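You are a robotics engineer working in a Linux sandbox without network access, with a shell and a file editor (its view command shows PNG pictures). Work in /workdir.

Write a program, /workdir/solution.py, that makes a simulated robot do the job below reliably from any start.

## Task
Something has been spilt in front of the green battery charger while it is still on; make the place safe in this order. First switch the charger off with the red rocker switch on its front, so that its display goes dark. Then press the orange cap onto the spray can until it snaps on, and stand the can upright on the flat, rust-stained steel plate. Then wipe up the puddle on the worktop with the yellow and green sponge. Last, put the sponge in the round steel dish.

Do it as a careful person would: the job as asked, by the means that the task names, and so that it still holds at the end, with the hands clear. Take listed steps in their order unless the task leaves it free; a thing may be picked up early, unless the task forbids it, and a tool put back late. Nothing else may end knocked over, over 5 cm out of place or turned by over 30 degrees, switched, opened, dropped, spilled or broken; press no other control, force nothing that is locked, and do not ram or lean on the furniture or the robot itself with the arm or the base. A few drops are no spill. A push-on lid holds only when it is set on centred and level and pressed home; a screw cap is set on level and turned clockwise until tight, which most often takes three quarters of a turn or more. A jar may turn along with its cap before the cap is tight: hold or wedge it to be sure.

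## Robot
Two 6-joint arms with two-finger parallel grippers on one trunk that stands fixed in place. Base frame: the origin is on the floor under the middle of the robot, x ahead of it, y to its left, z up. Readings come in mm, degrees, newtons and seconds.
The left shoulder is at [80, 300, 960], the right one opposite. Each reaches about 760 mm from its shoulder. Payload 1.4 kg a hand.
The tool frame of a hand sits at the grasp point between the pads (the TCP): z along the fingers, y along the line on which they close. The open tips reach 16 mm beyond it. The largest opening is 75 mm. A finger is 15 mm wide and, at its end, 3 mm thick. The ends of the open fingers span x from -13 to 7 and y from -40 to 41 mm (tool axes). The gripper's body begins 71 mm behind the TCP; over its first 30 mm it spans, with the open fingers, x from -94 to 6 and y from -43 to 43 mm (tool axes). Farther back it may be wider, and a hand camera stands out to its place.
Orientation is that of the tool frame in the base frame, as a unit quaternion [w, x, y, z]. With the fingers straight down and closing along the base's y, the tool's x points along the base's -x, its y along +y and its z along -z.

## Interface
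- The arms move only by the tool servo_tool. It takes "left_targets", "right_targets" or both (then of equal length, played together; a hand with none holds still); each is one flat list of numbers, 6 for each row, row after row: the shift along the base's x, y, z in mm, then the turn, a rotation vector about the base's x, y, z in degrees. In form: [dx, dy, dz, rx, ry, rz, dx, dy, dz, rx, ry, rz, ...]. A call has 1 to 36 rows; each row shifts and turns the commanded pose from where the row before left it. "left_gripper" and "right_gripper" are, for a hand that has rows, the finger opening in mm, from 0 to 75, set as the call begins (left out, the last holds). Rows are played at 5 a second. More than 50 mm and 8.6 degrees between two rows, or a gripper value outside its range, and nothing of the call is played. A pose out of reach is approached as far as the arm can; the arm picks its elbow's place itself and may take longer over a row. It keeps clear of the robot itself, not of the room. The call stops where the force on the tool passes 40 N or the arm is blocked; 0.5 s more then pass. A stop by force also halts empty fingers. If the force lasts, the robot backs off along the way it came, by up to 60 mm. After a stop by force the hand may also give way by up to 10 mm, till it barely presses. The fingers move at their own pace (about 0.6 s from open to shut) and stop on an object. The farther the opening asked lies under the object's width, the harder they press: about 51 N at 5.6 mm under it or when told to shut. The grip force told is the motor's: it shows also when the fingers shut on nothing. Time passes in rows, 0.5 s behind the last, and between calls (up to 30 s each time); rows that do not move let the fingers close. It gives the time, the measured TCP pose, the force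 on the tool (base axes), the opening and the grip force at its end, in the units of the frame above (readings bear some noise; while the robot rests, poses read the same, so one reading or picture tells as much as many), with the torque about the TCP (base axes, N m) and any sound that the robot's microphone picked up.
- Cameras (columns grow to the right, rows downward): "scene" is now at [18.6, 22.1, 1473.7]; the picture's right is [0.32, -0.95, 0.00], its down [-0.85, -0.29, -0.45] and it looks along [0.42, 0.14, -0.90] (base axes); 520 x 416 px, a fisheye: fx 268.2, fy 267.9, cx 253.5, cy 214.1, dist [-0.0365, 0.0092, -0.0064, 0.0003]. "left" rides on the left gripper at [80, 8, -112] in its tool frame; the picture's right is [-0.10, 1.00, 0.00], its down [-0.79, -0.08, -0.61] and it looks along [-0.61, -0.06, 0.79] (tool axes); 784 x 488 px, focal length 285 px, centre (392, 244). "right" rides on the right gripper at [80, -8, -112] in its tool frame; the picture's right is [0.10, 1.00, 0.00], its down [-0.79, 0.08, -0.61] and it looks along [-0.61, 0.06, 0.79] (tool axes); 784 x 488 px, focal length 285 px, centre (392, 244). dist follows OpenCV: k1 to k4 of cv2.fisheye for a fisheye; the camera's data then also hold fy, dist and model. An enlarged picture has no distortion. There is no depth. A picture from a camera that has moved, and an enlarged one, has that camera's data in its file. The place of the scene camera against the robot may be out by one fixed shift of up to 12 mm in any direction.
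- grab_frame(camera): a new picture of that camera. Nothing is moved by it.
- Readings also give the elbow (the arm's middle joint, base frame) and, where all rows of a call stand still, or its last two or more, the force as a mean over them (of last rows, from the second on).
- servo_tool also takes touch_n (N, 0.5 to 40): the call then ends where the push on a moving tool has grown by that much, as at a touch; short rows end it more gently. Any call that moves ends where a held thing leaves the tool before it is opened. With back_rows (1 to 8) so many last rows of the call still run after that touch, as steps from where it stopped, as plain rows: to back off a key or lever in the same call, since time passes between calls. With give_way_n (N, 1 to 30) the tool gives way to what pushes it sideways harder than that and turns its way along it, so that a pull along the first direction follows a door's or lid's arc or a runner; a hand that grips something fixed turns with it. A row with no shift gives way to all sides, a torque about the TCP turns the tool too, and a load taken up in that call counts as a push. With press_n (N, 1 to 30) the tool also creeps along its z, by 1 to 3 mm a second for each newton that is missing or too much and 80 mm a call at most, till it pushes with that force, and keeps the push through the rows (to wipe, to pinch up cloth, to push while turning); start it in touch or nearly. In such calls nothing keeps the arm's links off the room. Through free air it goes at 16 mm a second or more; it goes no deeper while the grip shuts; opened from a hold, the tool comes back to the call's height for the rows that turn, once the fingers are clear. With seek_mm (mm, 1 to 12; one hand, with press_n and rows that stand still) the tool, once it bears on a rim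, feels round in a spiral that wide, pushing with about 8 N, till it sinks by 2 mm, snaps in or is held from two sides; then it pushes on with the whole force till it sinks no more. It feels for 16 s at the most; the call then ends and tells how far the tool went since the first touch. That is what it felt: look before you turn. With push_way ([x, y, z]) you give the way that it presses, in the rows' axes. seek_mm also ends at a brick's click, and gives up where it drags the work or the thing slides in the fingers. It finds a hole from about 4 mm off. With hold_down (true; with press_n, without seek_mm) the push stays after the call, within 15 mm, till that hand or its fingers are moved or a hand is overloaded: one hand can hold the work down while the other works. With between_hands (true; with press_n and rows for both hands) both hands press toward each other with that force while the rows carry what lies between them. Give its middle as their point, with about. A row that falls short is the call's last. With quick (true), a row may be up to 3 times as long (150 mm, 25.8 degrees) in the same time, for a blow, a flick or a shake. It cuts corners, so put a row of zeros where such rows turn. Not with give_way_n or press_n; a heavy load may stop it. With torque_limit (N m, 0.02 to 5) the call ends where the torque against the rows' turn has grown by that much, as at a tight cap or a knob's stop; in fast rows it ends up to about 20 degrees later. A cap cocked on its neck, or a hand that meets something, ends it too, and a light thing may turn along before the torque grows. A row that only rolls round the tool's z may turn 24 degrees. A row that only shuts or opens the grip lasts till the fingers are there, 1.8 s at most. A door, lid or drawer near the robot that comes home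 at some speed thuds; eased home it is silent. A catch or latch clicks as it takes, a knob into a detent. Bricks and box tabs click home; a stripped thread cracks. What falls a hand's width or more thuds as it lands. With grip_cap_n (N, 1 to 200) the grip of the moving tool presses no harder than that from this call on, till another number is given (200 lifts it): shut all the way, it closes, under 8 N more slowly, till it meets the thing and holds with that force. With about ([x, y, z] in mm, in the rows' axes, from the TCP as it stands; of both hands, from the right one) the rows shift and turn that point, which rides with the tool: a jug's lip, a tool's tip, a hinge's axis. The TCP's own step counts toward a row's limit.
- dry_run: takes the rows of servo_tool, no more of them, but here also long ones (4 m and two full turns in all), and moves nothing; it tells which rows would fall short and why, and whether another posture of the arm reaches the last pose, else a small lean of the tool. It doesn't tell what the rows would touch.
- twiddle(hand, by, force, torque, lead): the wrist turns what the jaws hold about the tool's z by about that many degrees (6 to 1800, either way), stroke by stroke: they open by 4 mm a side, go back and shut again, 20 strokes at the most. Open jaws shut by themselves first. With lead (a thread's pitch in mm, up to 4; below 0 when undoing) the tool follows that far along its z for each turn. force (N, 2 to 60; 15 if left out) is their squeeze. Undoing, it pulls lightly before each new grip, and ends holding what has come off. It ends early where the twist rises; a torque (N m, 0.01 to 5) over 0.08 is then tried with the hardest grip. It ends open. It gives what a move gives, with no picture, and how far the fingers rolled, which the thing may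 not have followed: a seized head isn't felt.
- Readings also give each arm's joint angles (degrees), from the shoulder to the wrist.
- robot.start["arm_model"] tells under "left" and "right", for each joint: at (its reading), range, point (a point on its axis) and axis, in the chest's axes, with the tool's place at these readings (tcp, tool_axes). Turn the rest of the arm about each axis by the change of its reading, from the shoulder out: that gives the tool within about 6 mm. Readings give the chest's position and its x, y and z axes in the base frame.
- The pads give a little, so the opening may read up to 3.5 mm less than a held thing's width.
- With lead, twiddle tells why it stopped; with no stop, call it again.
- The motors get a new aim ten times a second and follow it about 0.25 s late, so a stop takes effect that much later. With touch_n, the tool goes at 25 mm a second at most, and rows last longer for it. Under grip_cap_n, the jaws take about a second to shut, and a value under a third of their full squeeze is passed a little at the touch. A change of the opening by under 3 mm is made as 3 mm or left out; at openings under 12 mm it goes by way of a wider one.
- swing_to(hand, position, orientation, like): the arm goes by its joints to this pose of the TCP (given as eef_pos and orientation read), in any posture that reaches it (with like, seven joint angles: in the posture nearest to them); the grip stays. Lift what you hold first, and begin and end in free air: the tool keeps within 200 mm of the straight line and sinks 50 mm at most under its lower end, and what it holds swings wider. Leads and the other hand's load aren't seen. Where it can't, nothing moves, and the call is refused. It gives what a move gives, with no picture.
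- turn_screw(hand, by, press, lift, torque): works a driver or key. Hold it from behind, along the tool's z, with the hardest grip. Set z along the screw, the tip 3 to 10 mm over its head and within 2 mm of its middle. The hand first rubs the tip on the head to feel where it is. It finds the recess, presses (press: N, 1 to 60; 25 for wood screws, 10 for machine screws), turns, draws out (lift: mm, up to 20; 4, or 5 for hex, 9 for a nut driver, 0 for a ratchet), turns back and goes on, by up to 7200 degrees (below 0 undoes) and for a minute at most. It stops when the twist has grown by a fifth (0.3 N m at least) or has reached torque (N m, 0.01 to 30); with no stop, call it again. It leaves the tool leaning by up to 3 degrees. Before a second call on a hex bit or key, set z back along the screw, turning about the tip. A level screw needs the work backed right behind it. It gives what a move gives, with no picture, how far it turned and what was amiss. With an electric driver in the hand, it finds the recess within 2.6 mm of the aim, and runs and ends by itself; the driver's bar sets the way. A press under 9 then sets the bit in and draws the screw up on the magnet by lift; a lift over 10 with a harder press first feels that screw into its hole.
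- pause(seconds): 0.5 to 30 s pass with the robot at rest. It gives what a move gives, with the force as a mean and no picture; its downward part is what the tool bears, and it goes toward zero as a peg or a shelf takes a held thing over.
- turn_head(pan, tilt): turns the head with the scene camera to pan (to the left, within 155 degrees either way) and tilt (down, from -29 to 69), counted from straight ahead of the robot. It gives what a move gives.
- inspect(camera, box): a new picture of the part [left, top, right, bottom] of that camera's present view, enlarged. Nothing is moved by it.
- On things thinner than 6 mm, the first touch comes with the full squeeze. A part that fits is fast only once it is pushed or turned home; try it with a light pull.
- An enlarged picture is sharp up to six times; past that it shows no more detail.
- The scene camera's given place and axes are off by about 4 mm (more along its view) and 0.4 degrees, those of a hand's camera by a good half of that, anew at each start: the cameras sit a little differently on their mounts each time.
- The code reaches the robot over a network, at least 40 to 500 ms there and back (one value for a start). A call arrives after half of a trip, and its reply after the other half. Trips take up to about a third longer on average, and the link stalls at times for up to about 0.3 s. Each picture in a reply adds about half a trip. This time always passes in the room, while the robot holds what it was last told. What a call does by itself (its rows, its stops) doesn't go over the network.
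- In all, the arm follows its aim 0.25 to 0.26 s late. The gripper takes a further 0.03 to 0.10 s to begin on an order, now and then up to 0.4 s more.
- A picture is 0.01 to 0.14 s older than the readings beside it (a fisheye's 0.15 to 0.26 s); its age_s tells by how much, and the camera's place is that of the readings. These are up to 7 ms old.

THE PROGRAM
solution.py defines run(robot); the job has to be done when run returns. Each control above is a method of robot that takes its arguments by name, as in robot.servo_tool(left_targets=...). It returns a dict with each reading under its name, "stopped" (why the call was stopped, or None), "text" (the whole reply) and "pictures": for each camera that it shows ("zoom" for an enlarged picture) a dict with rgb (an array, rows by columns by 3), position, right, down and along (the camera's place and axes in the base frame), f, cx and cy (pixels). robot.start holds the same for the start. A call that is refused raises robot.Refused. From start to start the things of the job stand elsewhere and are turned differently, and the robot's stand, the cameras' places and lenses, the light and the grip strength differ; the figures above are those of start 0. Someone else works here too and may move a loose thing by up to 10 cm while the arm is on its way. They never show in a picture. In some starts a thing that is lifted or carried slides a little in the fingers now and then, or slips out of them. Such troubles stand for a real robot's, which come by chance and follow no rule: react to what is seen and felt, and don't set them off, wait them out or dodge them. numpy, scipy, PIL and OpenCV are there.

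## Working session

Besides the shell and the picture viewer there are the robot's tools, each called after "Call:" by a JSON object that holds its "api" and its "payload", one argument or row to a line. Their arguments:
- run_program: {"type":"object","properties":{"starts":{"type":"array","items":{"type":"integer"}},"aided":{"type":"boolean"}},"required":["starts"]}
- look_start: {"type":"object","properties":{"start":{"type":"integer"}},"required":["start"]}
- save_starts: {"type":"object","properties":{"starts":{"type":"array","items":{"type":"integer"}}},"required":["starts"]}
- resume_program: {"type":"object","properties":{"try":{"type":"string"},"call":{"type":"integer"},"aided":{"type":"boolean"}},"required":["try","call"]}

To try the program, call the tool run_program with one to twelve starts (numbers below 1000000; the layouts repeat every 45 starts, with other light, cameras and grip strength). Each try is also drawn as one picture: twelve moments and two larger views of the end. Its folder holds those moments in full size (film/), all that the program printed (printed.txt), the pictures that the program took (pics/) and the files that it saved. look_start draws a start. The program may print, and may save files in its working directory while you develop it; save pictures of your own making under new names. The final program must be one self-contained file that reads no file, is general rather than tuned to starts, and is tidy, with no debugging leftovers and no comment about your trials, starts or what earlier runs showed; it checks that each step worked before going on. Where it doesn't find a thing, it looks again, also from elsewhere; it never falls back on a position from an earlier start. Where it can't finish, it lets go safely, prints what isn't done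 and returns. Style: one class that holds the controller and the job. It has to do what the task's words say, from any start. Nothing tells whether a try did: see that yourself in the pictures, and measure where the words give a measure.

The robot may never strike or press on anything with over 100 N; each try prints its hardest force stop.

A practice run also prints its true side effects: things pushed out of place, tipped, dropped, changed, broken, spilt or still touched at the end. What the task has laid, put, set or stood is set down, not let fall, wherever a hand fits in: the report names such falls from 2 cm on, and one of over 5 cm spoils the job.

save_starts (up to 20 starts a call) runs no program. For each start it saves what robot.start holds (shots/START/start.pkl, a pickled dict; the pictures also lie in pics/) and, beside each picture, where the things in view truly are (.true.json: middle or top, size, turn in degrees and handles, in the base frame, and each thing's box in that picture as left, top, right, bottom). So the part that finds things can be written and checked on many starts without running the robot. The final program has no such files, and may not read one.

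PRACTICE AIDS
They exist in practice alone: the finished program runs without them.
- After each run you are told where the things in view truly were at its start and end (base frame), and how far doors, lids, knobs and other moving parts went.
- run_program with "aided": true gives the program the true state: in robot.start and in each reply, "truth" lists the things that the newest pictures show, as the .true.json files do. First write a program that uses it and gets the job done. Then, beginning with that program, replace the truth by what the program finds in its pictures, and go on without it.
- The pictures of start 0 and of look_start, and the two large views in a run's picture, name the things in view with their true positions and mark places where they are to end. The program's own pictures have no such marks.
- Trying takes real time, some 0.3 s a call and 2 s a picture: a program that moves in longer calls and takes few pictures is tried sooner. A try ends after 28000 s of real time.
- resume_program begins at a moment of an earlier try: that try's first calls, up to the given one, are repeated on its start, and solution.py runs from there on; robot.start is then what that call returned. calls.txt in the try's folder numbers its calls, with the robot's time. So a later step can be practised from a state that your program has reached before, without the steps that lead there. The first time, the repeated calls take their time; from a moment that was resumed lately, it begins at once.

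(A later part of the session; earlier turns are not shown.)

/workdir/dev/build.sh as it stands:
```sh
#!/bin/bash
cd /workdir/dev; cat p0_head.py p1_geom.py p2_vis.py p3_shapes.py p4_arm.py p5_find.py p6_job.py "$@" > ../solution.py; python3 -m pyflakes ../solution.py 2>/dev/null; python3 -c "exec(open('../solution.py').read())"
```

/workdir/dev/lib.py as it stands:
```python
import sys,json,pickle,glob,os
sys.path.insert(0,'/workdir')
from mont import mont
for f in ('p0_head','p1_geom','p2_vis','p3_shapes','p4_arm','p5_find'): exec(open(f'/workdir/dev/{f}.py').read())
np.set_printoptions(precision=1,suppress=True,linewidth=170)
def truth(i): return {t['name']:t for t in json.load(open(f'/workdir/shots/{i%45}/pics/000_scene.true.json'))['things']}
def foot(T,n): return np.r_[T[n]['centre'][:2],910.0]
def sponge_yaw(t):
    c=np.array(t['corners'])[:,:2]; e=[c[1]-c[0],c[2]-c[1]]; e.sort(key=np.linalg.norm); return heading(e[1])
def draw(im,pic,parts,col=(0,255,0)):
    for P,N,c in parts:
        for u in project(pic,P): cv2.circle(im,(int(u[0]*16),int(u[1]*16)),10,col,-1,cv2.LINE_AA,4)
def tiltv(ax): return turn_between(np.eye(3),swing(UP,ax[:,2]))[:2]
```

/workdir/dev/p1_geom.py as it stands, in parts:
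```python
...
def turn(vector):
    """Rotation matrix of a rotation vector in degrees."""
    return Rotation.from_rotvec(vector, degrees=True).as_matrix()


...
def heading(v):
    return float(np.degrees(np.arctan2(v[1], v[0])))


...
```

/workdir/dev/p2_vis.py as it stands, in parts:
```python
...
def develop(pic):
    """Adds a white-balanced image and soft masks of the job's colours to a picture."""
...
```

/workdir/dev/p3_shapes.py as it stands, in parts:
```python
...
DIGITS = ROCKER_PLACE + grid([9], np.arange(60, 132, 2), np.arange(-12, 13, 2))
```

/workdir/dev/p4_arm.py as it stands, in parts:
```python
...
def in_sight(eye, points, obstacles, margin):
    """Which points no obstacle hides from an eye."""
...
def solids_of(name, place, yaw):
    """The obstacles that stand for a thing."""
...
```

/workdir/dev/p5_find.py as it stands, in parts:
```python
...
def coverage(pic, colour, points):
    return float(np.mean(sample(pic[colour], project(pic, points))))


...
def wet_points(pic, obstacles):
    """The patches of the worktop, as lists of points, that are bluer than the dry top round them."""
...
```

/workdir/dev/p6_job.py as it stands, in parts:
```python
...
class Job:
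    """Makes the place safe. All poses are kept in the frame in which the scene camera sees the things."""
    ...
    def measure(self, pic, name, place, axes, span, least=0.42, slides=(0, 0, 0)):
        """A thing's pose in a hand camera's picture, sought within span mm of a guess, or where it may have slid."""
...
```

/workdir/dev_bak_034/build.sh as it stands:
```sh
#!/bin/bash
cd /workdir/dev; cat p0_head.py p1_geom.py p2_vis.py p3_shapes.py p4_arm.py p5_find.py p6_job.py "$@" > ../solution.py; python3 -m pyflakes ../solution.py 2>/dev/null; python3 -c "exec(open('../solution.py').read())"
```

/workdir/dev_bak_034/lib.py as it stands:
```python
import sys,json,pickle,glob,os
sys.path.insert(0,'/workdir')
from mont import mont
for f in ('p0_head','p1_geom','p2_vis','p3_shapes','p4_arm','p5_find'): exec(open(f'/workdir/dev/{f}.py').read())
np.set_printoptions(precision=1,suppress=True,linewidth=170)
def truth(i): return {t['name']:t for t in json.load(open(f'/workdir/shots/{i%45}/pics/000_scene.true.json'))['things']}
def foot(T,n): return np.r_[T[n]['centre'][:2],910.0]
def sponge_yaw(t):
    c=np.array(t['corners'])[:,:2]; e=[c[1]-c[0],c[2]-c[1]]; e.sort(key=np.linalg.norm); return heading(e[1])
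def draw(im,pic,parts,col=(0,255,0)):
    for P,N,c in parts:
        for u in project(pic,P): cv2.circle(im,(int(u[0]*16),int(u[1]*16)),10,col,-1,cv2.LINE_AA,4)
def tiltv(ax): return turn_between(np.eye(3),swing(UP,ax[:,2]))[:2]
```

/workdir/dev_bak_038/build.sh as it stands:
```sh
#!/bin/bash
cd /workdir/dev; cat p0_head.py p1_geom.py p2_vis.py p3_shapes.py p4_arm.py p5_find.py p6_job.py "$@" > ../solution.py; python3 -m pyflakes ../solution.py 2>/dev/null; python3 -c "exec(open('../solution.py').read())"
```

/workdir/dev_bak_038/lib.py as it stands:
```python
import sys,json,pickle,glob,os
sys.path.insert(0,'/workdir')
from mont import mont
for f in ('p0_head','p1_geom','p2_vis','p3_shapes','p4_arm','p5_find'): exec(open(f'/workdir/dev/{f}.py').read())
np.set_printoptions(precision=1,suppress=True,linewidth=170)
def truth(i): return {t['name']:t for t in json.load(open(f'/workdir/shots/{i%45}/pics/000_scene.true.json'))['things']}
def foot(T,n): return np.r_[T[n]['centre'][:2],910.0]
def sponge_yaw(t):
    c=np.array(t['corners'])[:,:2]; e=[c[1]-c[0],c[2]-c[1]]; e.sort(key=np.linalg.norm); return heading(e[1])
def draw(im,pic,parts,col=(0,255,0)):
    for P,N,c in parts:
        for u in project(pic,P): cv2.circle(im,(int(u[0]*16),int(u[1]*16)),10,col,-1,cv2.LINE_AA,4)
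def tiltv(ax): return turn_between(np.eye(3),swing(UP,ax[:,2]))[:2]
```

```bash
cd /workdir && cat > dev/an47.py <<'E'
import os,re
os.environ['OMP_NUM_THREADS']='1'; os.environ['OPENBLAS_NUM_THREADS']='1'
exec(open('dev/lib.py').read()); exec(open('dev/p6_job.py').read())
cv2.setNumThreads(1)
from multiprocessing import Pool
def recast(p,dc,g,dg=0):
    rgb=np.float32(p['rgb'])*g*np.exp([dc/2-dg/3,2*dg/3,-dc/2-dg/3])
    return dict(p,rgb=np.uint8(np.clip(rgb+0.5,0,255)))
CASTS=((0,1),(-0.22,1),(0.22,1),(0.15,0.7),(-0.1,1.25))
def things_of(line):
    out={}
    for m in re.finditer(r'([a-z][a-z ]*) \[\s*(-?[\d.]+)\s+(-?[\d.]+)\s*\] (-?\d+);',line):
        out[m[1]]=np.array([float(m[2]),float(m[3]),910]),turn([0,0,float(m[4])])
    return out
def job(d):
    L=open(d+'/log.txt').read().split('\n'); res=[]; th={}; edge=0
    for l in L:
        if l.startswith('SURVEY'): th=things_of(l); edge=float(l.split()[2])
        obs=[o for n,(p,a) in th.items() for o in solids_of(n,p,heading(a[:,0]))]
        m=re.search(r'(fit\d+_charger)',l)
        if m:
            p,name,place,axes,a,k=pickle.load(open(f'{d}/{m[1]}.pkl','rb')); g=[]
            for c in CASTS:
                pic=develop(recast(p,*c))
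                try: seen=Job.measure(None,pic,name,place,axes,*a,**k)
                except RuntimeError: g.append('FAIL'); continue
                free=in_sight(pic['position'],place+DIGITS@axes.T,[o for n,(q,b) in th.items() if n!='charger' for o in solids_of(n,q,heading(b[:,0]))],8)
                g.append('%.3f'%coverage(pic,'glow',seen[0]+DIGITS[free]@seen[1].T) if free.mean()>=0.2 else 'hid')
            res.append('glow '+' '.join(g))
        if l.startswith('WET'):
            p=pickle.load(open(f'{d}/{l.split()[1]}.pkl','rb'))
            res.append('wet '+'/'.join(str(sum(len(x) for x in wet_points(develop(recast(p,*c)),obs) if 15<x.mean(0)[0]-edge<260)) for c in CASTS))
    return d[5:]+' '+' | '.join(res)
if __name__=='__main__':
    ds=sorted(sum((glob.glob('runs/'+a) for a in sys.argv[1:]),[]))
    with Pool(2) as P:
        for r in P.imap(job,ds): print(r,flush=True)
E
grep -h SURVEY runs/038_start126/log.txt | head -2; time python3 dev/an47.py '038_start*' '036_start*' 034_start110; grep -c click runs/03[68]*/log.txt | cut -d: -f2 | tr '\n' ' '
```

```text
SURVEY sc03 402.0 cap [489.8 135.3] -0; charger [687.7 234.8] -1; can [531.9 253.9] 0; plate [509. 359.3] -0; sponge [452.9 -221.6] 157; dish [601.5 -286.] 0;
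SURVEY sc12 402.0 cap [489.8 135.3] -0; charger [687.8 234.8] -1; can [531.9 253.9] 0; plate [509. 359.2] -0; sponge [452.9 -221.7] 157; dish [601.5 -286.] 0;
034_start110 glow 0.000 0.000 0.000 0.000 0.000 | wet 1308/1309/1310/1309/1311 | wet 0/0/0/0/0
036_start114 glow 0.000 0.000 0.000 0.000 0.000 | wet 1404/1405/1404/1403/1407 | wet 0/0/0/0/0
036_start115 glow 0.000 0.000 0.000 0.000 0.000 | wet 1402/1401/1403/1396/1402 | wet 0/0/0/0/0
036_start116 glow 0.000 0.000 0.000 0.000 0.000 | wet 1365/1367/1366/1357/1367 | wet 0/0/0/0/0
036_start117 glow 0.000 0.000 0.000 0.000 0.000 | wet 1400/1400/1400/1397/1402 | wet 0/0/0/0/0
036_start118 glow 0.000 0.000 0.000 0.000 0.000 | wet 1424/1426/1425/1418/1425 | wet 0/0/0/0/0
036_start119 glow 0.000 0.000 0.000 0.000 0.000 | wet 1430/1431/1431/1423/1435 | wet 0/0/0/0/0
036_start120 glow 0.000 0.000 0.000 0.000 0.000 | wet 1381/1383/1382/1376/1385 | wet 0/0/0/0/0
036_start121 glow 0.000 0.000 0.000 0.000 0.000 | wet 1340/1341/1345/1330/1341 | wet 0/0/0/0/0
036_start122 glow 0.000 0.000 0.000 0.000 0.000 | wet 1328/1328/1327/1319/1331 | wet 0/0/0/0/0
036_start123 glow 0.000 0.000 0.000 0.000 0.000 | wet 1394/1392/1393/1384/1397 | wet 0/0/0/0/0
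036_start124 glow 0.000 0.000 0.000 0.000 0.000 | wet 1389/1389/1391/1382/1397 | wet 0/0/0/0/0
036_start125 glow 0.000 0.000 0.000 0.000 0.000 | wet 1381/1382/1382/1377/1383 | wet 0/0/0/0/0
038_start126 glow 0.000 0.000 0.000 0.000 0.000 | wet 1373/1374/1374/1368/1379 | wet 0/0/0/0/0
038_start127 glow 0.000 0.000 0.000 0.000 0.000
038_start128 glow 0.000 0.000 0.000 0.000 0.000 | wet 1385/1393/1389/1384/1387 | wet 0/0/0/0/0
038_start129 glow 0.000 0.000 0.000 0.000 0.000 | wet 1396/1398/1394/1390/1397 | wet 0/0/0/0/0
038_start130 glow 0.000 0.000 0.000 0.000 0.000 | wet 1352/1353/1355/1350/1354 | wet 0/0/0/0/0
038_start131 glow 0.000 0.000 0.000 0.000 0.000 | wet 1390/1391/1393/1383/1393 | wet 0/0/0/0/0
038_start132 glow 0.000 0.000 0.000 0.000 0.000 | wet 1365/1363/1366/1360/1367 | wet 0/0/0/0/0
038_start133 glow 0.000 0.000 0.000 0.000 0.000 | wet 1313/1312/1313/1302/1315 | wet 0/0/0/0/0
038_start134 glow 0.000 0.000 0.000 0.000 0.000 | wet 1316/1314/1317/1310/1318 | wet 0/0/0/0/0
038_start135 glow 0.000 0.000 0.000 0.000 0.000 | wet 1357/1355/1359/1351/1358 | wet 0/0/0/0/0
038_start136 glow 0.000 0.000 0.000 0.000 0.000 | wet 1439/1441/1439/1433/1443 | wet 0/0/0/0/0
038_start137 glow 0.000 0.000 0.000 0.000 0.000 | wet 1387/1389/1386/1377/1389 | wet 0/0/0/0/0
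1 1 1 1 1 1 1 1 1 1 1 1 1 1 1 1 1 1 1 1 1 1 1 1 
real	1m41.156s
user	3m14.951s
sys	0m1.415s
```

```bash
cd /workdir && python3 - <<'E'
for f in ('p0_head','p1_geom','p2_vis','p3_shapes','p4_arm','p5_find','p6_job'):
    p=f'dev/{f}.py'; s=open(p).read().strip('\n')
    if s: open(p,'w').write(s+('\n' if f=='p6_job' else '\n\n\n'))
E
wc -l dev/p*.py; dev/build.sh; grep -n -B4 -A2 '^# ------' solution.py | head -80; dev/build.sh dbg.py; grep -n -B3 'import pickle' solution.py
```

```text
   38 dev/p0_head.py
   66 dev/p1_geom.py
  199 dev/p2_old.py
  217 dev/p2_vis.py
   15 dev/p3_shapes.py
  119 dev/p4_arm.py
  142 dev/p5_find.py
  132 dev/p5_old.py
  837 dev/p6_job.py
 1765 total
35-           "green": (132, 42, 0.055), "yellow": (51, 16, 0.33), "wood": (29, 16, 0.45),
36-           "rust": (6, 20, 0.18), "steel": (225, 70, 0.035), "glow": (-10, 22, 0.15)}
37-
38-
39:# ---------------------------------------------------------------- geometry
40-
41-def unit(v):
--
101-def grid(*ranges):
102-    return np.stack(np.meshgrid(*ranges, indexing="ij"), -1).reshape(-1, len(ranges)).astype(float)
103-
104-
105:# ---------------------------------------------------------------- pictures
106-
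107-def project(pic, points):
--
333-CAN_SHAPE = np.vstack([ring(CAN_RADIUS, height, 72) for height in np.linspace(0, CAP_SEAT + CAP_HEIGHT, 5)])
334-DIGITS = ROCKER_PLACE + grid([9], np.arange(60, 132, 2), np.arange(-12, 13, 2))
335-
336-
337:# ---------------------------------------------------------------- reach and clearance
338-
339-def arm_foot(hand):
--
452-def parking(hand):
453-    return np.array([240.0, 520 * SIDE[hand], 1110.0]), tool_axes(50 * SIDE[hand], 55)
454-
455-
456:# ---------------------------------------------------------------- finding things from above
457-
458-def pixels_for(pic, area):
--
594-    wet = np.float32(free & (bluer > 0.07) & (greener > 0.04))
595-    return [points[blob[:, 1], blob[:, 0]] for blob in blobs(cv2.morphologyEx(wet, cv2.MORPH_OPEN, np.ones((2, 2))), 8)]
596-
597-
598:# ---------------------------------------------------------------- the controller and the job
599-
600-OUTLINES = {"cap": cap_outline, "can": can_outline, "capped can": capped_can_outline, "rocker": rocker_outline,
1433-def run(robot):
1434-    Job(robot).run()
1435-
1436:import pickle, time, traceback, sys
```

Call:
{"api": "run_program", "payload": {
  "starts": [127,2024,55,2046,2047,2044,2098,57,58,2016,2001,2073]
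}}

```text
start 127: the program ran to its end; ended at 279 s after 201 calls; force stops 0; side effects: none; picture: runs/044_start127/film.png
truly, at the start (base frame, mm): charger switch middle [669.0, 180.0, 979.0], turned to 12.0 degrees (shut -12.0, open 12.0); brake cleaner can middle [586.0, 254.0, 991.0], turned -92.0 degrees; steel plate middle [553.0, 362.0, 916.0], turned 5.0 degrees; sponge middle [570.0, -177.0, 926.0]; steel parts dish middle [648.0, -359.0, 931.0], turned -161.0 degrees; lid middle [550.0, 140.0, 933.0], turned -90.0 degrees; eighth drawer middle [660.0, -505.0, 757.0], slid to 0.0 (shut 0.0, open 420.0); battery charger middle [750.0, 240.0, 997.0], turned -90.0 degrees; seventh drawer middle [660.0, 49.0, 757.0], slid to 0.0 (shut 0.0, open 420.0); red charger lead middle [767.0, 187.0, 921.0]; black charger lead middle [780.0, 236.0, 915.0]; socket case lid middle [621.0, 634.0, 920.0], turned to -0.0 degrees (shut 180.0, open 0.0); sixth drawer middle [660.0, 580.0, 757.0], slid to 0.0 (shut 0.0, open 420.0); air chuck middle [775.0, -492.0, 919.0], turned -180.0 degrees; 13 mm wrench middle [816.0, -160.0, 914.0], turned 10.0 degrees; black charger clamp middle [755.0, 33.0, 919.0], turned 180.0 degrees
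truly, at the end (base frame, mm): charger switch middle [669.0, 180.0, 977.0], turned to -11.9 degrees (shut -12.0, open 12.0); brake cleaner can middle [549.0, 360.0, 1003.0], turned -79.0 degrees; steel plate middle [553.0, 362.0, 916.0], turned 5.0 degrees; sponge middle [654.0, -359.0, 940.0]; steel parts dish middle [648.0, -359.0, 931.0], turned -161.0 degrees; lid middle [549.0, 360.0, 1075.0], turned -62.0 degrees; socket case lid middle [621.0, 634.0, 920.0], turned to -0.0 degrees (shut 180.0, open 0.0)
truly, parts that move: charger switch turns from -12 (shut) to 12 (open) degrees: 12 at the start, -12 to 12 on the way, -11.9 at the end; eighth drawer slides from 0 (shut) to 420 (open) mm: 0 at the start, 0 to 0 on the way, 0 at the end; seventh drawer slides from 0 (shut) to 420 (open) mm: 0 at the start, 0 to 0 on the way, 0 at the end; socket case lid turns from 180 (shut) to 0 (open) degrees: -0 at the start, -0 to -0 on the way, -0 at the end; sixth drawer slides from 0 (shut) to 420 (open) mm: 0 at the start, 0 to 0 on the way, 0 at the end; nail slides from 0 (shut) to 32 (open) mm: 0 at the start, 0 to 0 on the way, 0 at the end; test button slides from 0 (shut) to 2 (open) mm: -0 at the start, -0 to -0 on the way, -0 at the end; boost switch turns from -12 (shut) to 12 (open) degrees: -12 at the start, -12 to -12 on the way, -12 at the end
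The job is done.

start 2024: the program ran to its end; ended at 296 s after 196 calls; force stops 0; side effects: none; picture: runs/044_start2024/film.png
truly, at the start (base frame, mm): charger switch middle [719.0, 180.0, 979.0], turned to 12.0 degrees (shut -12.0, open 12.0); brake cleaner can middle [561.0, 252.0, 991.0], turned 83.0 degrees; steel plate middle [620.0, 365.0, 916.0], turned 0.0 degrees; sponge middle [551.0, -305.0, 926.0]; steel parts dish middle [710.0, -280.0, 931.0], turned -90.0 degrees; lid middle [600.0, 140.0, 933.0], turned -90.0 degrees; seventh drawer middle [710.0, 49.0, 757.0], slid to 0.0 (shut 0.0, open 420.0); eighth drawer middle [710.0, -505.0, 757.0], slid to 0.0 (shut 0.0, open 420.0); battery charger middle [800.0, 240.0, 997.0], turned -90.0 degrees; red charger lead middle [817.0, 187.0, 921.0]; black charger lead middle [830.0, 236.0, 915.0]
truly, at the end (base frame, mm): charger switch middle [719.0, 180.0, 977.0], turned to -12.0 degrees (shut -12.0, open 12.0); brake cleaner can middle [628.0, 374.0, 1003.0], turned 96.0 degrees; steel plate middle [620.0, 365.0, 916.0], turned 0.0 degrees; sponge middle [718.0, -278.0, 940.0]; steel parts dish middle [710.0, -280.0, 931.0], turned -90.0 degrees; lid middle [628.0, 374.0, 1075.0], turned -94.0 degrees
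truly, parts that move: charger switch turns from -12 (shut) to 12 (open) degrees: 12 at the start, -12 to 12 on the way, -12 at the end; seventh drawer slides from 0 (shut) to 420 (open) mm: 0 at the start, 0 to 0 on the way, 0 at the end; eighth drawer slides from 0 (shut) to 420 (open) mm: 0 at the start, 0 to 0 on the way, 0 at the end; socket case lid turns from 180 (shut) to 0 (open) degrees: -0 at the start, -0 to -0 on the way, -0 at the end; sixth drawer slides from 0 (shut) to 420 (open) mm: 0 at the start, 0 to 0 on the way, 0 at the end; nail slides from 0 (shut) to 32 (open) mm: 0 at the start, 0 to 0 on the way, 0 at the end; air switch turns from -12 (shut) to 12 (open) degrees: -12 at the start, -12 to -12 on the way, -12 at the end; boost switch turns from -12 (shut) to 12 (open) degrees: -12 at the start, -12 to -12 on the way, -12 at the end
The job is done.

start 55: the program ran to its end; ended at 278 s after 194 calls; force stops 0; side effects: none; picture: runs/044_start55/film.png
truly, at the start (base frame, mm): charger switch middle [619.0, 180.0, 979.0], turned to 12.0 degrees (shut -12.0, open 12.0); brake cleaner can middle [457.0, 236.0, 991.0], turned 26.0 degrees; steel plate middle [520.0, 365.0, 916.0], turned 0.0 degrees; sponge middle [540.0, -207.0, 926.0]; steel parts dish middle [547.0, -361.0, 931.0], turned 8.0 degrees; lid middle [500.0, 140.0, 933.0], turned -90.0 degrees; eighth drawer middle [610.0, -505.0, 757.0], slid to 0.0 (shut 0.0, open 420.0); battery charger middle [700.0, 240.0, 997.0], turned -90.0 degrees; seventh drawer middle [610.0, 49.0, 757.0], slid to 0.0 (shut 0.0, open 420.0); socket case lid middle [571.0, 634.0, 920.0], turned to -0.0 degrees (shut 180.0, open 0.0); red charger lead middle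 [717.0, 187.0, 921.0]; black charger lead middle [730.0, 236.0, 915.0]; sixth drawer middle [610.0, 580.0, 757.0], slid to 0.0 (shut 0.0, open 420.0)
truly, at the end (base frame, mm): charger switch middle [619.0, 180.0, 977.0], turned to -12.0 degrees (shut -12.0, open 12.0); brake cleaner can middle [525.0, 366.0, 1003.0], turned 43.0 degrees; steel plate middle [520.0, 365.0, 916.0], turned 0.0 degrees; sponge middle [556.0, -358.0, 940.0]; steel parts dish middle [547.0, -361.0, 931.0], turned 8.0 degrees; lid middle [525.0, 366.0, 1075.0], turned -116.0 degrees; socket case lid middle [571.0, 634.0, 920.0], turned to -0.0 degrees (shut 180.0, open 0.0)
truly, parts that move: charger switch turns from -12 (shut) to 12 (open) degrees: 12 at the start, -12 to 12 on the way, -12 at the end; eighth drawer slides from 0 (shut) to 420 (open) mm: 0 at the start, 0 to 0 on the way, 0 at the end; seventh drawer slides from 0 (shut) to 420 (open) mm: 0 at the start, 0 to 0 on the way, 0 at the end; socket case lid turns from 180 (shut) to 0 (open) degrees: -0 at the start, -0 to -0 on the way, -0 at the end; sixth drawer slides from 0 (shut) to 420 (open) mm: 0 at the start, 0 to 0 on the way, 0 at the end; nail slides from 0 (shut) to 32 (open) mm: 0 at the start, 0 to 0 on the way, 0 at the end; test button slides from 0 (shut) to 2 (open) mm: -0 at the start, -0 to -0 on the way, -0 at the end; air switch turns from -12 (shut) to 12 (open) degrees: -12 at the start, -12 to -12 on the way, -12 at the end
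The job is done.

start 2046: the program ran to its end; ended at 255 s after 192 calls; force stops 0; side effects: none; picture: runs/044_start2046/film.png
truly, at the start (base frame, mm): charger switch middle [719.0, 180.0, 979.0], turned to 12.0 degrees (shut -12.0, open 12.0); brake cleaner can middle [626.0, 240.0, 991.0], turned 120.0 degrees; steel plate middle [620.0, 365.0, 916.0], turned 0.0 degrees; sponge middle [555.0, -202.0, 926.0]; steel parts dish middle [710.0, -340.0, 931.0], turned -94.0 degrees; lid middle [600.0, 140.0, 933.0], turned -90.0 degrees; eighth drawer middle [710.0, -505.0, 757.0], slid to 0.0 (shut 0.0, open 420.0); battery charger middle [800.0, 240.0, 997.0], turned -90.0 degrees; seventh drawer middle [710.0, 49.0, 757.0], slid to 0.0 (shut 0.0, open 420.0); red charger lead middle [817.0, 187.0, 921.0]; socket case lid middle [671.0, 634.0, 920.0], turned to -0.0 degrees (shut 180.0, open 0.0); black charger lead middle [830.0, 236.0, 915.0]; sixth drawer middle [710.0, 580.0, 757.0], slid to 0.0 (shut 0.0, open 420.0)
truly, at the end (base frame, mm): charger switch middle [719.0, 180.0, 977.0], turned to -12.0 degrees (shut -12.0, open 12.0); brake cleaner can middle [630.0, 371.0, 1003.0], turned 133.0 degrees; steel plate middle [620.0, 365.0, 916.0], turned 0.0 degrees; sponge middle [718.0, -344.0, 940.0]; steel parts dish middle [710.0, -340.0, 931.0], turned -94.0 degrees; lid middle [630.0, 371.0, 1075.0], turned -77.0 degrees
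truly, parts that move: charger switch turns from -12 (shut) to 12 (open) degrees: 12 at the start, -12 to 12 on the way, -12 at the end; eighth drawer slides from 0 (shut) to 420 (open) mm: 0 at the start, 0 to 0 on the way, 0 at the end; seventh drawer slides from 0 (shut) to 420 (open) mm: 0 at the start, 0 to 0 on the way, 0 at the end; socket case lid turns from 180 (shut) to 0 (open) degrees: -0 at the start, -0 to -0 on the way, -0 at the end; sixth drawer slides from 0 (shut) to 420 (open) mm: 0 at the start, 0 to 0 on the way, 0 at the end; nail slides from 0 (shut) to 32 (open) mm: 0 at the start, 0 to 0 on the way, 0 at the end; air switch turns from -12 (shut) to 12 (open) degrees: -12 at the start, -12 to -12 on the way, -12 at the end; light button slides from 0 (shut) to 2 (open) mm: -0 at the start, -0 to -0 on the way, -0 at the end
The job is done.

start 2047: the program ran to its end; ended at 297 s after 217 calls; force stops 0; side effects: none; picture: runs/044_start2047/film.png
truly, at the start (base frame, mm): charger switch middle [619.0, 180.0, 979.0], turned to 12.0 degrees (shut -12.0, open 12.0); brake cleaner can middle [571.0, 238.0, 991.0], turned 166.0 degrees; steel plate middle [516.0, 375.0, 916.0], turned 2.0 degrees; sponge middle [582.0, -204.0, 926.0]; steel parts dish middle [527.0, -360.0, 931.0], turned 176.0 degrees; lid middle [500.0, 140.0, 933.0], turned -90.0 degrees; eighth drawer middle [610.0, -505.0, 757.0], slid to 0.0 (shut 0.0, open 420.0); battery charger middle [700.0, 240.0, 997.0], turned -90.0 degrees; seventh drawer middle [610.0, 49.0, 757.0], slid to 0.0 (shut 0.0, open 420.0); red charger lead middle [717.0, 187.0, 921.0]; socket case lid middle [571.0, 634.0, 920.0], turned to -0.0 degrees (shut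 180.0, open 0.0); black charger lead middle [730.0, 236.0, 915.0]; sixth drawer middle [610.0, 580.0, 757.0], slid to 0.0 (shut 0.0, open 420.0)
truly, at the end (base frame, mm): charger switch middle [619.0, 180.0, 977.0], turned to -12.0 degrees (shut -12.0, open 12.0); brake cleaner can middle [527.0, 376.0, 1003.0], turned -179.0 degrees; steel plate middle [516.0, 375.0, 916.0], turned 2.0 degrees; sponge middle [530.0, -362.0, 940.0]; steel parts dish middle [527.0, -360.0, 931.0], turned 176.0 degrees; lid middle [527.0, 376.0, 1075.0], turned -63.0 degrees; socket case lid middle [571.0, 634.0, 920.0], turned to -0.0 degrees (shut 180.0, open 0.0)
truly, parts that move: charger switch turns from -12 (shut) to 12 (open) degrees: 12 at the start, -12 to 12 on the way, -12 at the end; eighth drawer slides from 0 (shut) to 420 (open) mm: 0 at the start, 0 to 0 on the way, 0 at the end; seventh drawer slides from 0 (shut) to 420 (open) mm: 0 at the start, 0 to 0 on the way, 0 at the end; socket case lid turns from 180 (shut) to 0 (open) degrees: -0 at the start, -0 to -0 on the way, -0 at the end; sixth drawer slides from 0 (shut) to 420 (open) mm: 0 at the start, 0 to 0 on the way, 0 at the end; nail slides from 0 (shut) to 32 (open) mm: 0 at the start, 0 to 0 on the way, 0 at the end; test button slides from 0 (shut) to 2 (open) mm: -0 at the start, -0 to -0 on the way, -0 at the end; light button slides from 0 (shut) to 2 (open) mm: -0 at the start, -0 to -0 on the way, -0 at the end
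The job is done.

start 2044: the program ran to its end; ended at 329 s after 194 calls; force stops 0; side effects: none; picture: runs/044_start2044/film.png
truly, at the start (base frame, mm): charger switch middle [669.0, 130.0, 979.0], turned to 12.0 degrees (shut -12.0, open 12.0); brake cleaner can middle [570.0, 184.0, 991.0], turned 86.0 degrees; steel plate middle [570.0, 315.0, 916.0], turned 0.0 degrees; sponge middle [534.0, -266.0, 926.0]; steel parts dish middle [621.0, -428.0, 931.0], turned 32.0 degrees; lid middle [550.0, 90.0, 933.0], turned -90.0 degrees; eighth drawer middle [660.0, -555.0, 757.0], slid to 0.0 (shut 0.0, open 420.0); seventh drawer middle [660.0, -1.0, 757.0], slid to 0.0 (shut 0.0, open 420.0); 13 mm wrench middle [816.0, -210.0, 914.0], turned 10.0 degrees; air chuck middle [775.0, -542.0, 919.0], turned -180.0 degrees
truly, at the end (base frame, mm): charger switch middle [669.0, 130.0, 977.0], turned to -11.9 degrees (shut -12.0, open 12.0); brake cleaner can middle [579.0, 314.0, 1003.0], turned 102.0 degrees; steel plate middle [570.0, 315.0, 916.0], turned 0.0 degrees; sponge middle [625.0, -435.0, 940.0]; steel parts dish middle [621.0, -428.0, 931.0], turned 32.0 degrees; lid middle [579.0, 314.0, 1075.0], turned -113.0 degrees; socket case lid middle [621.0, 584.0, 920.0], turned to -0.0 degrees (shut 180.0, open 0.0)
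truly, parts that move: charger switch turns from -12 (shut) to 12 (open) degrees: 12 at the start, -11.9 to 12 on the way, -11.9 at the end; eighth drawer slides from 0 (shut) to 420 (open) mm: 0 at the start, 0 to 0 on the way, 0 at the end; seventh drawer slides from 0 (shut) to 420 (open) mm: 0 at the start, 0 to 0 on the way, 0 at the end; socket case lid turns from 180 (shut) to 0 (open) degrees: -0 at the start, -0 to -0 on the way, -0 at the end; sixth drawer slides from 0 (shut) to 420 (open) mm: 0 at the start, 0 to 0 on the way, 0 at the end; nail slides from 0 (shut) to 32 (open) mm: 0 at the start, 0 to 0 on the way, 0 at the end; boost switch turns from -12 (shut) to 12 (open) degrees: -12 at the start, -12 to -12 on the way, -12 at the end; test button slides from 0 (shut) to 2 (open) mm: -0 at the start, -0 to -0 on the way, -0 at the end
The job is done.

start 2098: the program ran to its end; ended at 339 s after 197 calls; force stops 0; side effects: none; picture: runs/044_start2098/film.png
truly, at the start (base frame, mm): charger switch middle [669.0, 230.0, 979.0], turned to 12.0 degrees (shut -12.0, open 12.0); brake cleaner can middle [602.0, 285.0, 991.0], turned -82.0 degrees; steel plate middle [526.0, 415.0, 916.0], turned -9.0 degrees; sponge middle [636.0, -168.0, 926.0]; steel parts dish middle [613.0, -311.0, 931.0], turned -86.0 degrees; lid middle [550.0, 190.0, 933.0], turned -90.0 degrees; eighth drawer middle [660.0, -455.0, 757.0], slid to 0.0 (shut 0.0, open 420.0); seventh drawer middle [660.0, 99.0, 757.0], slid to 0.0 (shut 0.0, open 420.0); battery charger middle [750.0, 290.0, 997.0], turned -90.0 degrees; red charger lead middle [767.0, 237.0, 921.0]; black charger lead middle [780.0, 286.0, 915.0]; air chuck middle [775.0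, -442.0, 919.0], turned -180.0 degrees; black charger clamp middle [755.0, 83.0, 919.0], turned 180.0 degrees; red charger clamp middle [785.0, 102.0, 937.0], turned -167.0 degrees; sixth drawer middle [660.0, 630.0, 757.0], slid to 0.0 (shut 0.0, open 420.0); air hose middle [841.0, -275.0, 916.0]
truly, at the end (base frame, mm): charger switch middle [669.0, 230.0, 977.0], turned to -12.0 degrees (shut -12.0, open 12.0); brake cleaner can middle [537.0, 416.0, 1003.0], turned -68.0 degrees; steel plate middle [526.0, 415.0, 916.0], turned -9.0 degrees; sponge middle [621.0, -310.0, 940.0]; steel parts dish middle [613.0, -311.0, 931.0], turned -86.0 degrees; lid middle [537.0, 416.0, 1075.0], turned -67.0 degrees; socket case lid middle [621.0, 684.0, 920.0], turned to -0.0 degrees (shut 180.0, open 0.0)
truly, parts that move: charger switch turns from -12 (shut) to 12 (open) degrees: 12 at the start, -12 to 12 on the way, -12 at the end; eighth drawer slides from 0 (shut) to 420 (open) mm: 0 at the start, 0 to 0 on the way, 0 at the end; seventh drawer slides from 0 (shut) to 420 (open) mm: 0 at the start, 0 to 0 on the way, 0 at the end; sixth drawer slides from 0 (shut) to 420 (open) mm: 0 at the start, 0 to 0 on the way, 0 at the end; nail slides from 0 (shut) to 32 (open) mm: 0 at the start, 0 to 0 on the way, 0 at the end; socket case lid turns from 180 (shut) to 0 (open) degrees: -0 at the start, -0 to -0 on the way, -0 at the end; test button slides from 0 (shut) to 2 (open) mm: -0 at the start, -0 to -0 on the way, -0 at the end; light button slides from 0 (shut) to 2 (open) mm: -0 at the start, -0 to -0 on the way, -0 at the end
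The job is done.

start 57: the program ran to its end; ended at 251 s after 189 calls; force stops 0; side effects: none; picture: runs/044_start57/film.png
truly, at the start (base frame, mm): charger switch middle [669.0, 230.0, 979.0], turned to 12.0 degrees (shut -12.0, open 12.0); brake cleaner can middle [511.0, 286.0, 991.0], turned -48.0 degrees; steel plate middle [570.0, 415.0, 916.0], turned 0.0 degrees; sponge middle [506.0, -172.0, 926.0]; steel parts dish middle [665.0, -269.0, 931.0], turned -77.0 degrees; lid middle [550.0, 190.0, 933.0], turned -90.0 degrees; eighth drawer middle [660.0, -455.0, 757.0], slid to 0.0 (shut 0.0, open 420.0); air chuck middle [775.0, -442.0, 919.0], turned -180.0 degrees; seventh drawer middle [660.0, 99.0, 757.0], slid to 0.0 (shut 0.0, open 420.0); air hose middle [841.0, -275.0, 916.0]
truly, at the end (base frame, mm): charger switch middle [669.0, 230.0, 977.0], turned to -12.0 degrees (shut -12.0, open 12.0); brake cleaner can middle [573.0, 417.0, 1003.0], turned -34.0 degrees; steel plate middle [570.0, 415.0, 916.0], turned 0.0 degrees; sponge middle [669.0, -278.0, 940.0]; steel parts dish middle [665.0, -269.0, 931.0], turned -77.0 degrees; lid middle [573.0, 417.0, 1075.0], turned -113.0 degrees
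truly, parts that move: charger switch turns from -12 (shut) to 12 (open) degrees: 12 at the start, -12 to 12 on the way, -12 at the end; eighth drawer slides from 0 (shut) to 420 (open) mm: 0 at the start, 0 to 0 on the way, 0 at the end; seventh drawer slides from 0 (shut) to 420 (open) mm: 0 at the start, 0 to 0 on the way, 0 at the end; socket case lid turns from 180 (shut) to 0 (open) degrees: -0 at the start, -0 to -0 on the way, -0 at the end; nail slides from 0 (shut) to 32 (open) mm: 0 at the start, 0 to 0 on the way, 0 at the end; sixth drawer slides from 0 (shut) to 420 (open) mm: 0 at the start, 0 to 0 on the way, 0 at the end; boost switch turns from -12 (shut) to 12 (open) degrees: -12 at the start, -12 to -12 on the way, -12 at the end; test button slides from 0 (shut) to 2 (open) mm: -0 at the start, -0 to -0 on the way, -0 at the end
The job is done.

start 58: the program ran to its end; ended at 280 s after 188 calls; force stops 0; side effects: none; picture: runs/044_start58/film.png
truly, at the start (base frame, mm): charger switch middle [669.0, 180.0, 979.0], turned to 12.0 degrees (shut -12.0, open 12.0); brake cleaner can middle [559.0, 248.0, 991.0], turned -25.0 degrees; steel plate middle [570.0, 365.0, 916.0], turned 0.0 degrees; sponge middle [493.0, -257.0, 926.0]; steel parts dish middle [655.0, -326.0, 931.0], turned 113.0 degrees; lid middle [550.0, 140.0, 933.0], turned -90.0 degrees; eighth drawer middle [660.0, -505.0, 757.0], slid to 0.0 (shut 0.0, open 420.0)
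truly, at the end (base frame, mm): charger switch middle [669.0, 180.0, 977.0], turned to -12.0 degrees (shut -12.0, open 12.0); brake cleaner can middle [580.0, 374.0, 1003.0], turned -12.0 degrees; steel plate middle [570.0, 365.0, 916.0], turned 0.0 degrees; sponge middle [655.0, -328.0, 940.0]; steel parts dish middle [655.0, -326.0, 931.0], turned 113.0 degrees; lid middle [580.0, 374.0, 1075.0], turned -82.0 degrees; socket case lid middle [621.0, 634.0, 920.0], turned to -0.0 degrees (shut 180.0, open 0.0)
truly, parts that move: charger switch turns from -12 (shut) to 12 (open) degrees: 12 at the start, -12 to 12 on the way, -12 at the end; eighth drawer slides from 0 (shut) to 420 (open) mm: 0 at the start, 0 to 0 on the way, 0 at the end; socket case lid turns from 180 (shut) to 0 (open) degrees: -0 at the start, -0 to -0 on the way, -0 at the end; seventh drawer slides from 0 (shut) to 420 (open) mm: 0 at the start, 0 to 0 on the way, 0 at the end; nail slides from 0 (shut) to 32 (open) mm: 0 at the start, 0 to 0 on the way, 0 at the end; sixth drawer slides from 0 (shut) to 420 (open) mm: 0 at the start, 0 to 0 on the way, 0 at the end; boost switch turns from -12 (shut) to 12 (open) degrees: -12 at the start, -12 to -12 on the way, -12 at the end; air switch turns from -12 (shut) to 12 (open) degrees: -12 at the start, -12 to -12 on the way, -12 at the end
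The job is done.

start 2016: the program ran to its end; ended at 291 s after 185 calls; force stops 0; side effects: none; picture: runs/044_start2016/film.png
truly, at the start (base frame, mm): charger switch middle [619.0, 180.0, 979.0], turned to 12.0 degrees (shut -12.0, open 12.0); brake cleaner can middle [541.0, 259.0, 991.0], turned 98.0 degrees; steel plate middle [520.0, 365.0, 916.0], turned 0.0 degrees; sponge middle [462.0, -217.0, 926.0]; steel parts dish middle [610.0, -280.0, 931.0], turned -90.0 degrees; lid middle [500.0, 140.0, 933.0], turned -90.0 degrees; eighth drawer middle [610.0, -505.0, 757.0], slid to 0.0 (shut 0.0, open 420.0); battery charger middle [700.0, 240.0, 997.0], turned -90.0 degrees; seventh drawer middle [610.0, 49.0, 757.0], slid to 0.0 (shut 0.0, open 420.0); socket case lid middle [571.0, 634.0, 920.0], turned to -0.0 degrees (shut 180.0, open 0.0); red charger lead middle [717.0, 187.0, 921.0]; sixth drawer middle [610.0, 580.0, 757.0], slid to 0.0 (shut 0.0, open 420.0)
truly, at the end (base frame, mm): charger switch middle [619.0, 180.0, 977.0], turned to -12.0 degrees (shut -12.0, open 12.0); brake cleaner can middle [524.0, 360.0, 1003.0], turned 112.0 degrees; steel plate middle [520.0, 365.0, 916.0], turned 0.0 degrees; sponge middle [616.0, -287.0, 940.0]; steel parts dish middle [610.0, -280.0, 931.0], turned -90.0 degrees; lid middle [524.0, 360.0, 1075.0], turned -61.0 degrees; socket case lid middle [571.0, 634.0, 920.0], turned to -0.0 degrees (shut 180.0, open 0.0)
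truly, parts that move: charger switch turns from -12 (shut) to 12 (open) degrees: 12 at the start, -12 to 12 on the way, -12 at the end; eighth drawer slides from 0 (shut) to 420 (open) mm: 0 at the start, 0 to 0 on the way, 0 at the end; seventh drawer slides from 0 (shut) to 420 (open) mm: 0 at the start, 0 to 0 on the way, 0 at the end; socket case lid turns from 180 (shut) to 0 (open) degrees: -0 at the start, -0 to -0 on the way, -0 at the end; sixth drawer slides from 0 (shut) to 420 (open) mm: 0 at the start, 0 to 0 on the way, 0 at the end; nail slides from 0 (shut) to 32 (open) mm: 0 at the start, 0 to 0 on the way, 0 at the end; air switch turns from -12 (shut) to 12 (open) degrees: -12 at the start, -12 to -12 on the way, -12 at the end; boost switch turns from -12 (shut) to 12 (open) degrees: -12 at the start, -12 to -12 on the way, -12 at the end
The job is done.

start 2001: the program ran to its end; ended at 273 s after 191 calls; force stops 0; side effects: none; picture: runs/044_start2001/film.png
truly, at the start (base frame, mm): charger switch middle [719.0, 180.0, 979.0], turned to 12.0 degrees (shut -12.0, open 12.0); brake cleaner can middle [626.0, 240.0, 991.0], turned 120.0 degrees; steel plate middle [620.0, 365.0, 916.0], turned 0.0 degrees; sponge middle [555.0, -202.0, 926.0]; steel parts dish middle [710.0, -340.0, 931.0], turned -94.0 degrees; lid middle [600.0, 140.0, 933.0], turned -90.0 degrees; eighth drawer middle [710.0, -505.0, 757.0], slid to 0.0 (shut 0.0, open 420.0); battery charger middle [800.0, 240.0, 997.0], turned -90.0 degrees; seventh drawer middle [710.0, 49.0, 757.0], slid to 0.0 (shut 0.0, open 420.0); socket case lid middle [671.0, 634.0, 920.0], turned to -0.0 degrees (shut 180.0, open 0.0); red charger lead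 middle [817.0, 187.0, 921.0]; black charger lead middle [830.0, 236.0, 915.0]; sixth drawer middle [710.0, 580.0, 757.0], slid to 0.0 (shut 0.0, open 420.0)
truly, at the end (base frame, mm): charger switch middle [719.0, 180.0, 977.0], turned to -12.0 degrees (shut -12.0, open 12.0); brake cleaner can middle [626.0, 373.0, 1003.0], turned 134.0 degrees; steel plate middle [620.0, 365.0, 916.0], turned 0.0 degrees; sponge middle [717.0, -345.0, 940.0]; steel parts dish middle [710.0, -340.0, 931.0], turned -94.0 degrees; lid middle [626.0, 373.0, 1075.0], turned -77.0 degrees
truly, parts that move: charger switch turns from -12 (shut) to 12 (open) degrees: 12 at the start, -12 to 12 on the way, -12 at the end; eighth drawer slides from 0 (shut) to 420 (open) mm: 0 at the start, 0 to 0 on the way, 0 at the end; seventh drawer slides from 0 (shut) to 420 (open) mm: 0 at the start, 0 to 0 on the way, 0 at the end; socket case lid turns from 180 (shut) to 0 (open) degrees: -0 at the start, -0 to -0 on the way, -0 at the end; sixth drawer slides from 0 (shut) to 420 (open) mm: 0 at the start, 0 to 0 on the way, 0 at the end; nail slides from 0 (shut) to 32 (open) mm: 0 at the start, 0 to 0 on the way, 0 at the end; air switch turns from -12 (shut) to 12 (open) degrees: -12 at the start, -12 to -12 on the way, -12 at the end; light button slides from 0 (shut) to 2 (open) mm: -0 at the start, -0 to -0 on the way, -0 at the end
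The job is done.

start 2073: the program ran to its end; ended at 370 s after 236 calls; force stops 0; side effects: none; picture: runs/044_start2073/film.png
truly, at the start (base frame, mm): charger switch middle [719.0, 180.0, 979.0], turned to 12.0 degrees (shut -12.0, open 12.0); brake cleaner can middle [649.0, 251.0, 991.0], turned -175.0 degrees; steel plate middle [620.0, 365.0, 916.0], turned 0.0 degrees; sponge middle [546.0, -320.0, 926.0]; steel parts dish middle [687.0, -293.0, 931.0], turned -90.0 degrees; lid middle [600.0, 140.0, 933.0], turned -90.0 degrees; eighth drawer middle [710.0, -505.0, 757.0], slid to 0.0 (shut 0.0, open 420.0); battery charger middle [800.0, 240.0, 997.0], turned -90.0 degrees; seventh drawer middle [710.0, 49.0, 757.0], slid to 0.0 (shut 0.0, open 420.0); socket case lid middle [671.0, 634.0, 920.0], turned to -0.0 degrees (shut 180.0, open 0.0); red charger lead middle [817.0, 187.0, 921.0]; black charger lead middle [830.0, 236.0, 915.0]; sixth drawer middle [710.0, 580.0, 757.0], slid to 0.0 (shut 0.0, open 420.0)
truly, at the end (base frame, mm): charger switch middle [719.0, 180.0, 977.0], turned to -12.0 degrees (shut -12.0, open 12.0); brake cleaner can middle [621.0, 370.0, 1003.0], turned -163.0 degrees; steel plate middle [620.0, 365.0, 916.0], turned 0.0 degrees; sponge middle [694.0, -298.0, 940.0]; steel parts dish middle [687.0, -293.0, 931.0], turned -90.0 degrees; lid middle [621.0, 370.0, 1075.0], turned -67.0 degrees
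truly, parts that move: charger switch turns from -12 (shut) to 12 (open) degrees: 12 at the start, -12 to 12 on the way, -12 at the end; eighth drawer slides from 0 (shut) to 420 (open) mm: 0 at the start, 0 to 0 on the way, 0 at the end; seventh drawer slides from 0 (shut) to 420 (open) mm: 0 at the start, 0 to 0 on the way, 0 at the end; socket case lid turns from 180 (shut) to 0 (open) degrees: -0 at the start, -0 to -0 on the way, -0 at the end; sixth drawer slides from 0 (shut) to 420 (open) mm: 0 at the start, 0 to 0 on the way, 0 at the end; nail slides from 0 (shut) to 32 (open) mm: 0 at the start, 0 to 0 on the way, 0 at the end; air switch turns from -12 (shut) to 12 (open) degrees: -12 at the start, -12 to -12 on the way, -12 at the end; boost switch turns from -12 (shut) to 12 (open) degrees: -12 at the start, -12 to -12 on the way, -12 at the end
Trouble: the plate seems to have been moved.
The job is done.
```

```bash
cd /workdir; python3 dev/sum.py 044 | cut -c1-220 | head -60; grep -n -B6 -A3 'TROUBLE' runs/044_start2073/log.txt | cut -c1-230
```

```text
55 settles 49 x1.2 unmet ['2.5/1.8', '4.0/4.0'] ['fit20_cap:0.51', 'fit22_cap:0.48', 'fit24_cap:0.51', 'fit37_cappedcan:0.60', 'fit38_cappedcan:0.60', 'fit39_cappedcan:0.60', 'fit40_cappedcan:0.60'] press; click; snap; w
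57 settles 44 x1.2 unmet [] ['fit20_cap:0.58', 'fit22_cap:0.51', 'fit24_cap:0.57'] press; click; snap; wet [1375]; wet None
58 settles 44 x1.2 unmet [] ['fit18_cap:0.61', 'fit20_cap:0.57', 'fit22_cap:0.51', 'fit24_cap:0.56'] press; click; snap; wet [1399]; wet None
127 settles 45 x1.4 unmet ['2.7/1.8'] ['fit20_cap:0.57', 'fit22_cap:0.57', 'fit39_cappedcan:0.61', 'fit40_cappedcan:0.59', 'fit41_cappedcan:0.60', 'fit42_cappedcan:0.51', 'fit43_cappedcan:0.47', 'fit44_cappedcan:0.47', '
2001 settles 43 x1.3 unmet [] ['fit18_cap:0.60', 'fit20_cap:0.54', 'fit22_cap:0.49', 'fit24_cap:0.49'] press; click; snap; wet [1399]; wet None
2016 settles 42 x1.2 unmet [] ['fit16_cap:0.58', 'fit18_cap:0.56'] press; click; snap; wet [1387]; wet None
2024 settles 44 x1.4 unmet ['1.6/1.6'] ['fit16_cap:0.57', 'fit22_cap:0.56', 'fit37_cappedcan:0.61', 'fit39_cappedcan:0.60', 'fit40_cappedcan:0.58', 'fit41_cappedcan:0.61'] press; click; snap; wet [1328]; wet None
2044 settles 45 x1.3 unmet [] ['fit22_cap:0.53', 'fit37_cappedcan:0.57', 'fit38_cappedcan:0.59', 'fit39_cappedcan:0.56', 'fit40_cappedcan:0.58', 'fit41_cappedcan:0.60', 'fit42_cappedcan:0.57', 'fit44_cappedcan:0.53'] pre
2046 settles 43 x1.3 unmet [] ['fit18_cap:0.61', 'fit19_cap:0.56', 'fit20_cap:0.50', 'fit22_cap:0.48', 'fit24_cap:0.51'] press; click; snap; wet [1386]; wet None
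2047 settles 51 x1.2 unmet ['2.1/1.8'] ['fit22_cap:0.58', 'fit42_cappedcan:0.56', 'fit43_cappedcan:0.55', 'fit45_cappedcan:0.55'] press; click; snap; wet [1393]; wet None
2073 settles 52 x1.3 unmet ['4.1/2.5', '2.3/1.8'] ['fit26_cap:0.59', 'fit28_cap:0.57', 'fit43_cappedcan:0.61', 'fit44_cappedcan:0.60', 'fit45_cappedcan:0.59', 'fit46_cappedcan:0.61', 'fit48_cappedcan:0.61', 'fit50_capped
2098 settles 43 x1.4 unmet [] ['fit22_cap:0.58'] press; click; snap; wet [1363]; STOP row 2 (right hand): the held thing left the tool; the comma; wet None
25-t55 take_cap/grip n5 [0. 0. 0.] > [239.6 521.6 1107.4] op75 g0
26-t60 take_cap/travel n17 [275.6 -362.3 -133.2] > [512.4 162.4 970.4] op75 g0 SETTLE x1 w9 miss [-0.8 -3.9 3.6 -0.2 -0.  0.5] bias [ 4.6 1.5 -0.7]
27-RECHECK sc13 sight/recheck can: 0mm 0.87; plate: 0mm 0.40;
28-fit14_cap take_cap/sight d [-4. -1.8 -2.9] rot [2.1 2.4 0.1] share 0.92 shift [-8.7 -6.2 10.5] skew [-2.1 -2.4 0. ]
29-t63 cap_can/take_cap n6 [37.1 -12.5 -30.7] > [552.1 149.9 943.9] op75 g0 SETTLE x1 w4 miss [ 0.1 -2.3 1.1 -0.2 -0.  0.7] bias [ 4.6 1.5 -0.7]
30-RECHECK sc15 sight/recheck can: 0mm 0.52; plate: 28mm 0.45; MOVED plate
31:TROUBLE cap_can RuntimeError('the plate seems to have been moved')
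32-STEP regroup
33-t66 regroup/grip n5 [0. 0. 0.] > [552.1 149.8 944.] op75 g0
34-t68 park/travel n3 [-28.8 10. 21.1] > [527.5 157.3 963.] op75 g0 SETTLE x1 w9 miss [-1. -1.5 2.1 -0.5 0.1 0.7] bias [ 4.6 1.5 -0.7]
```

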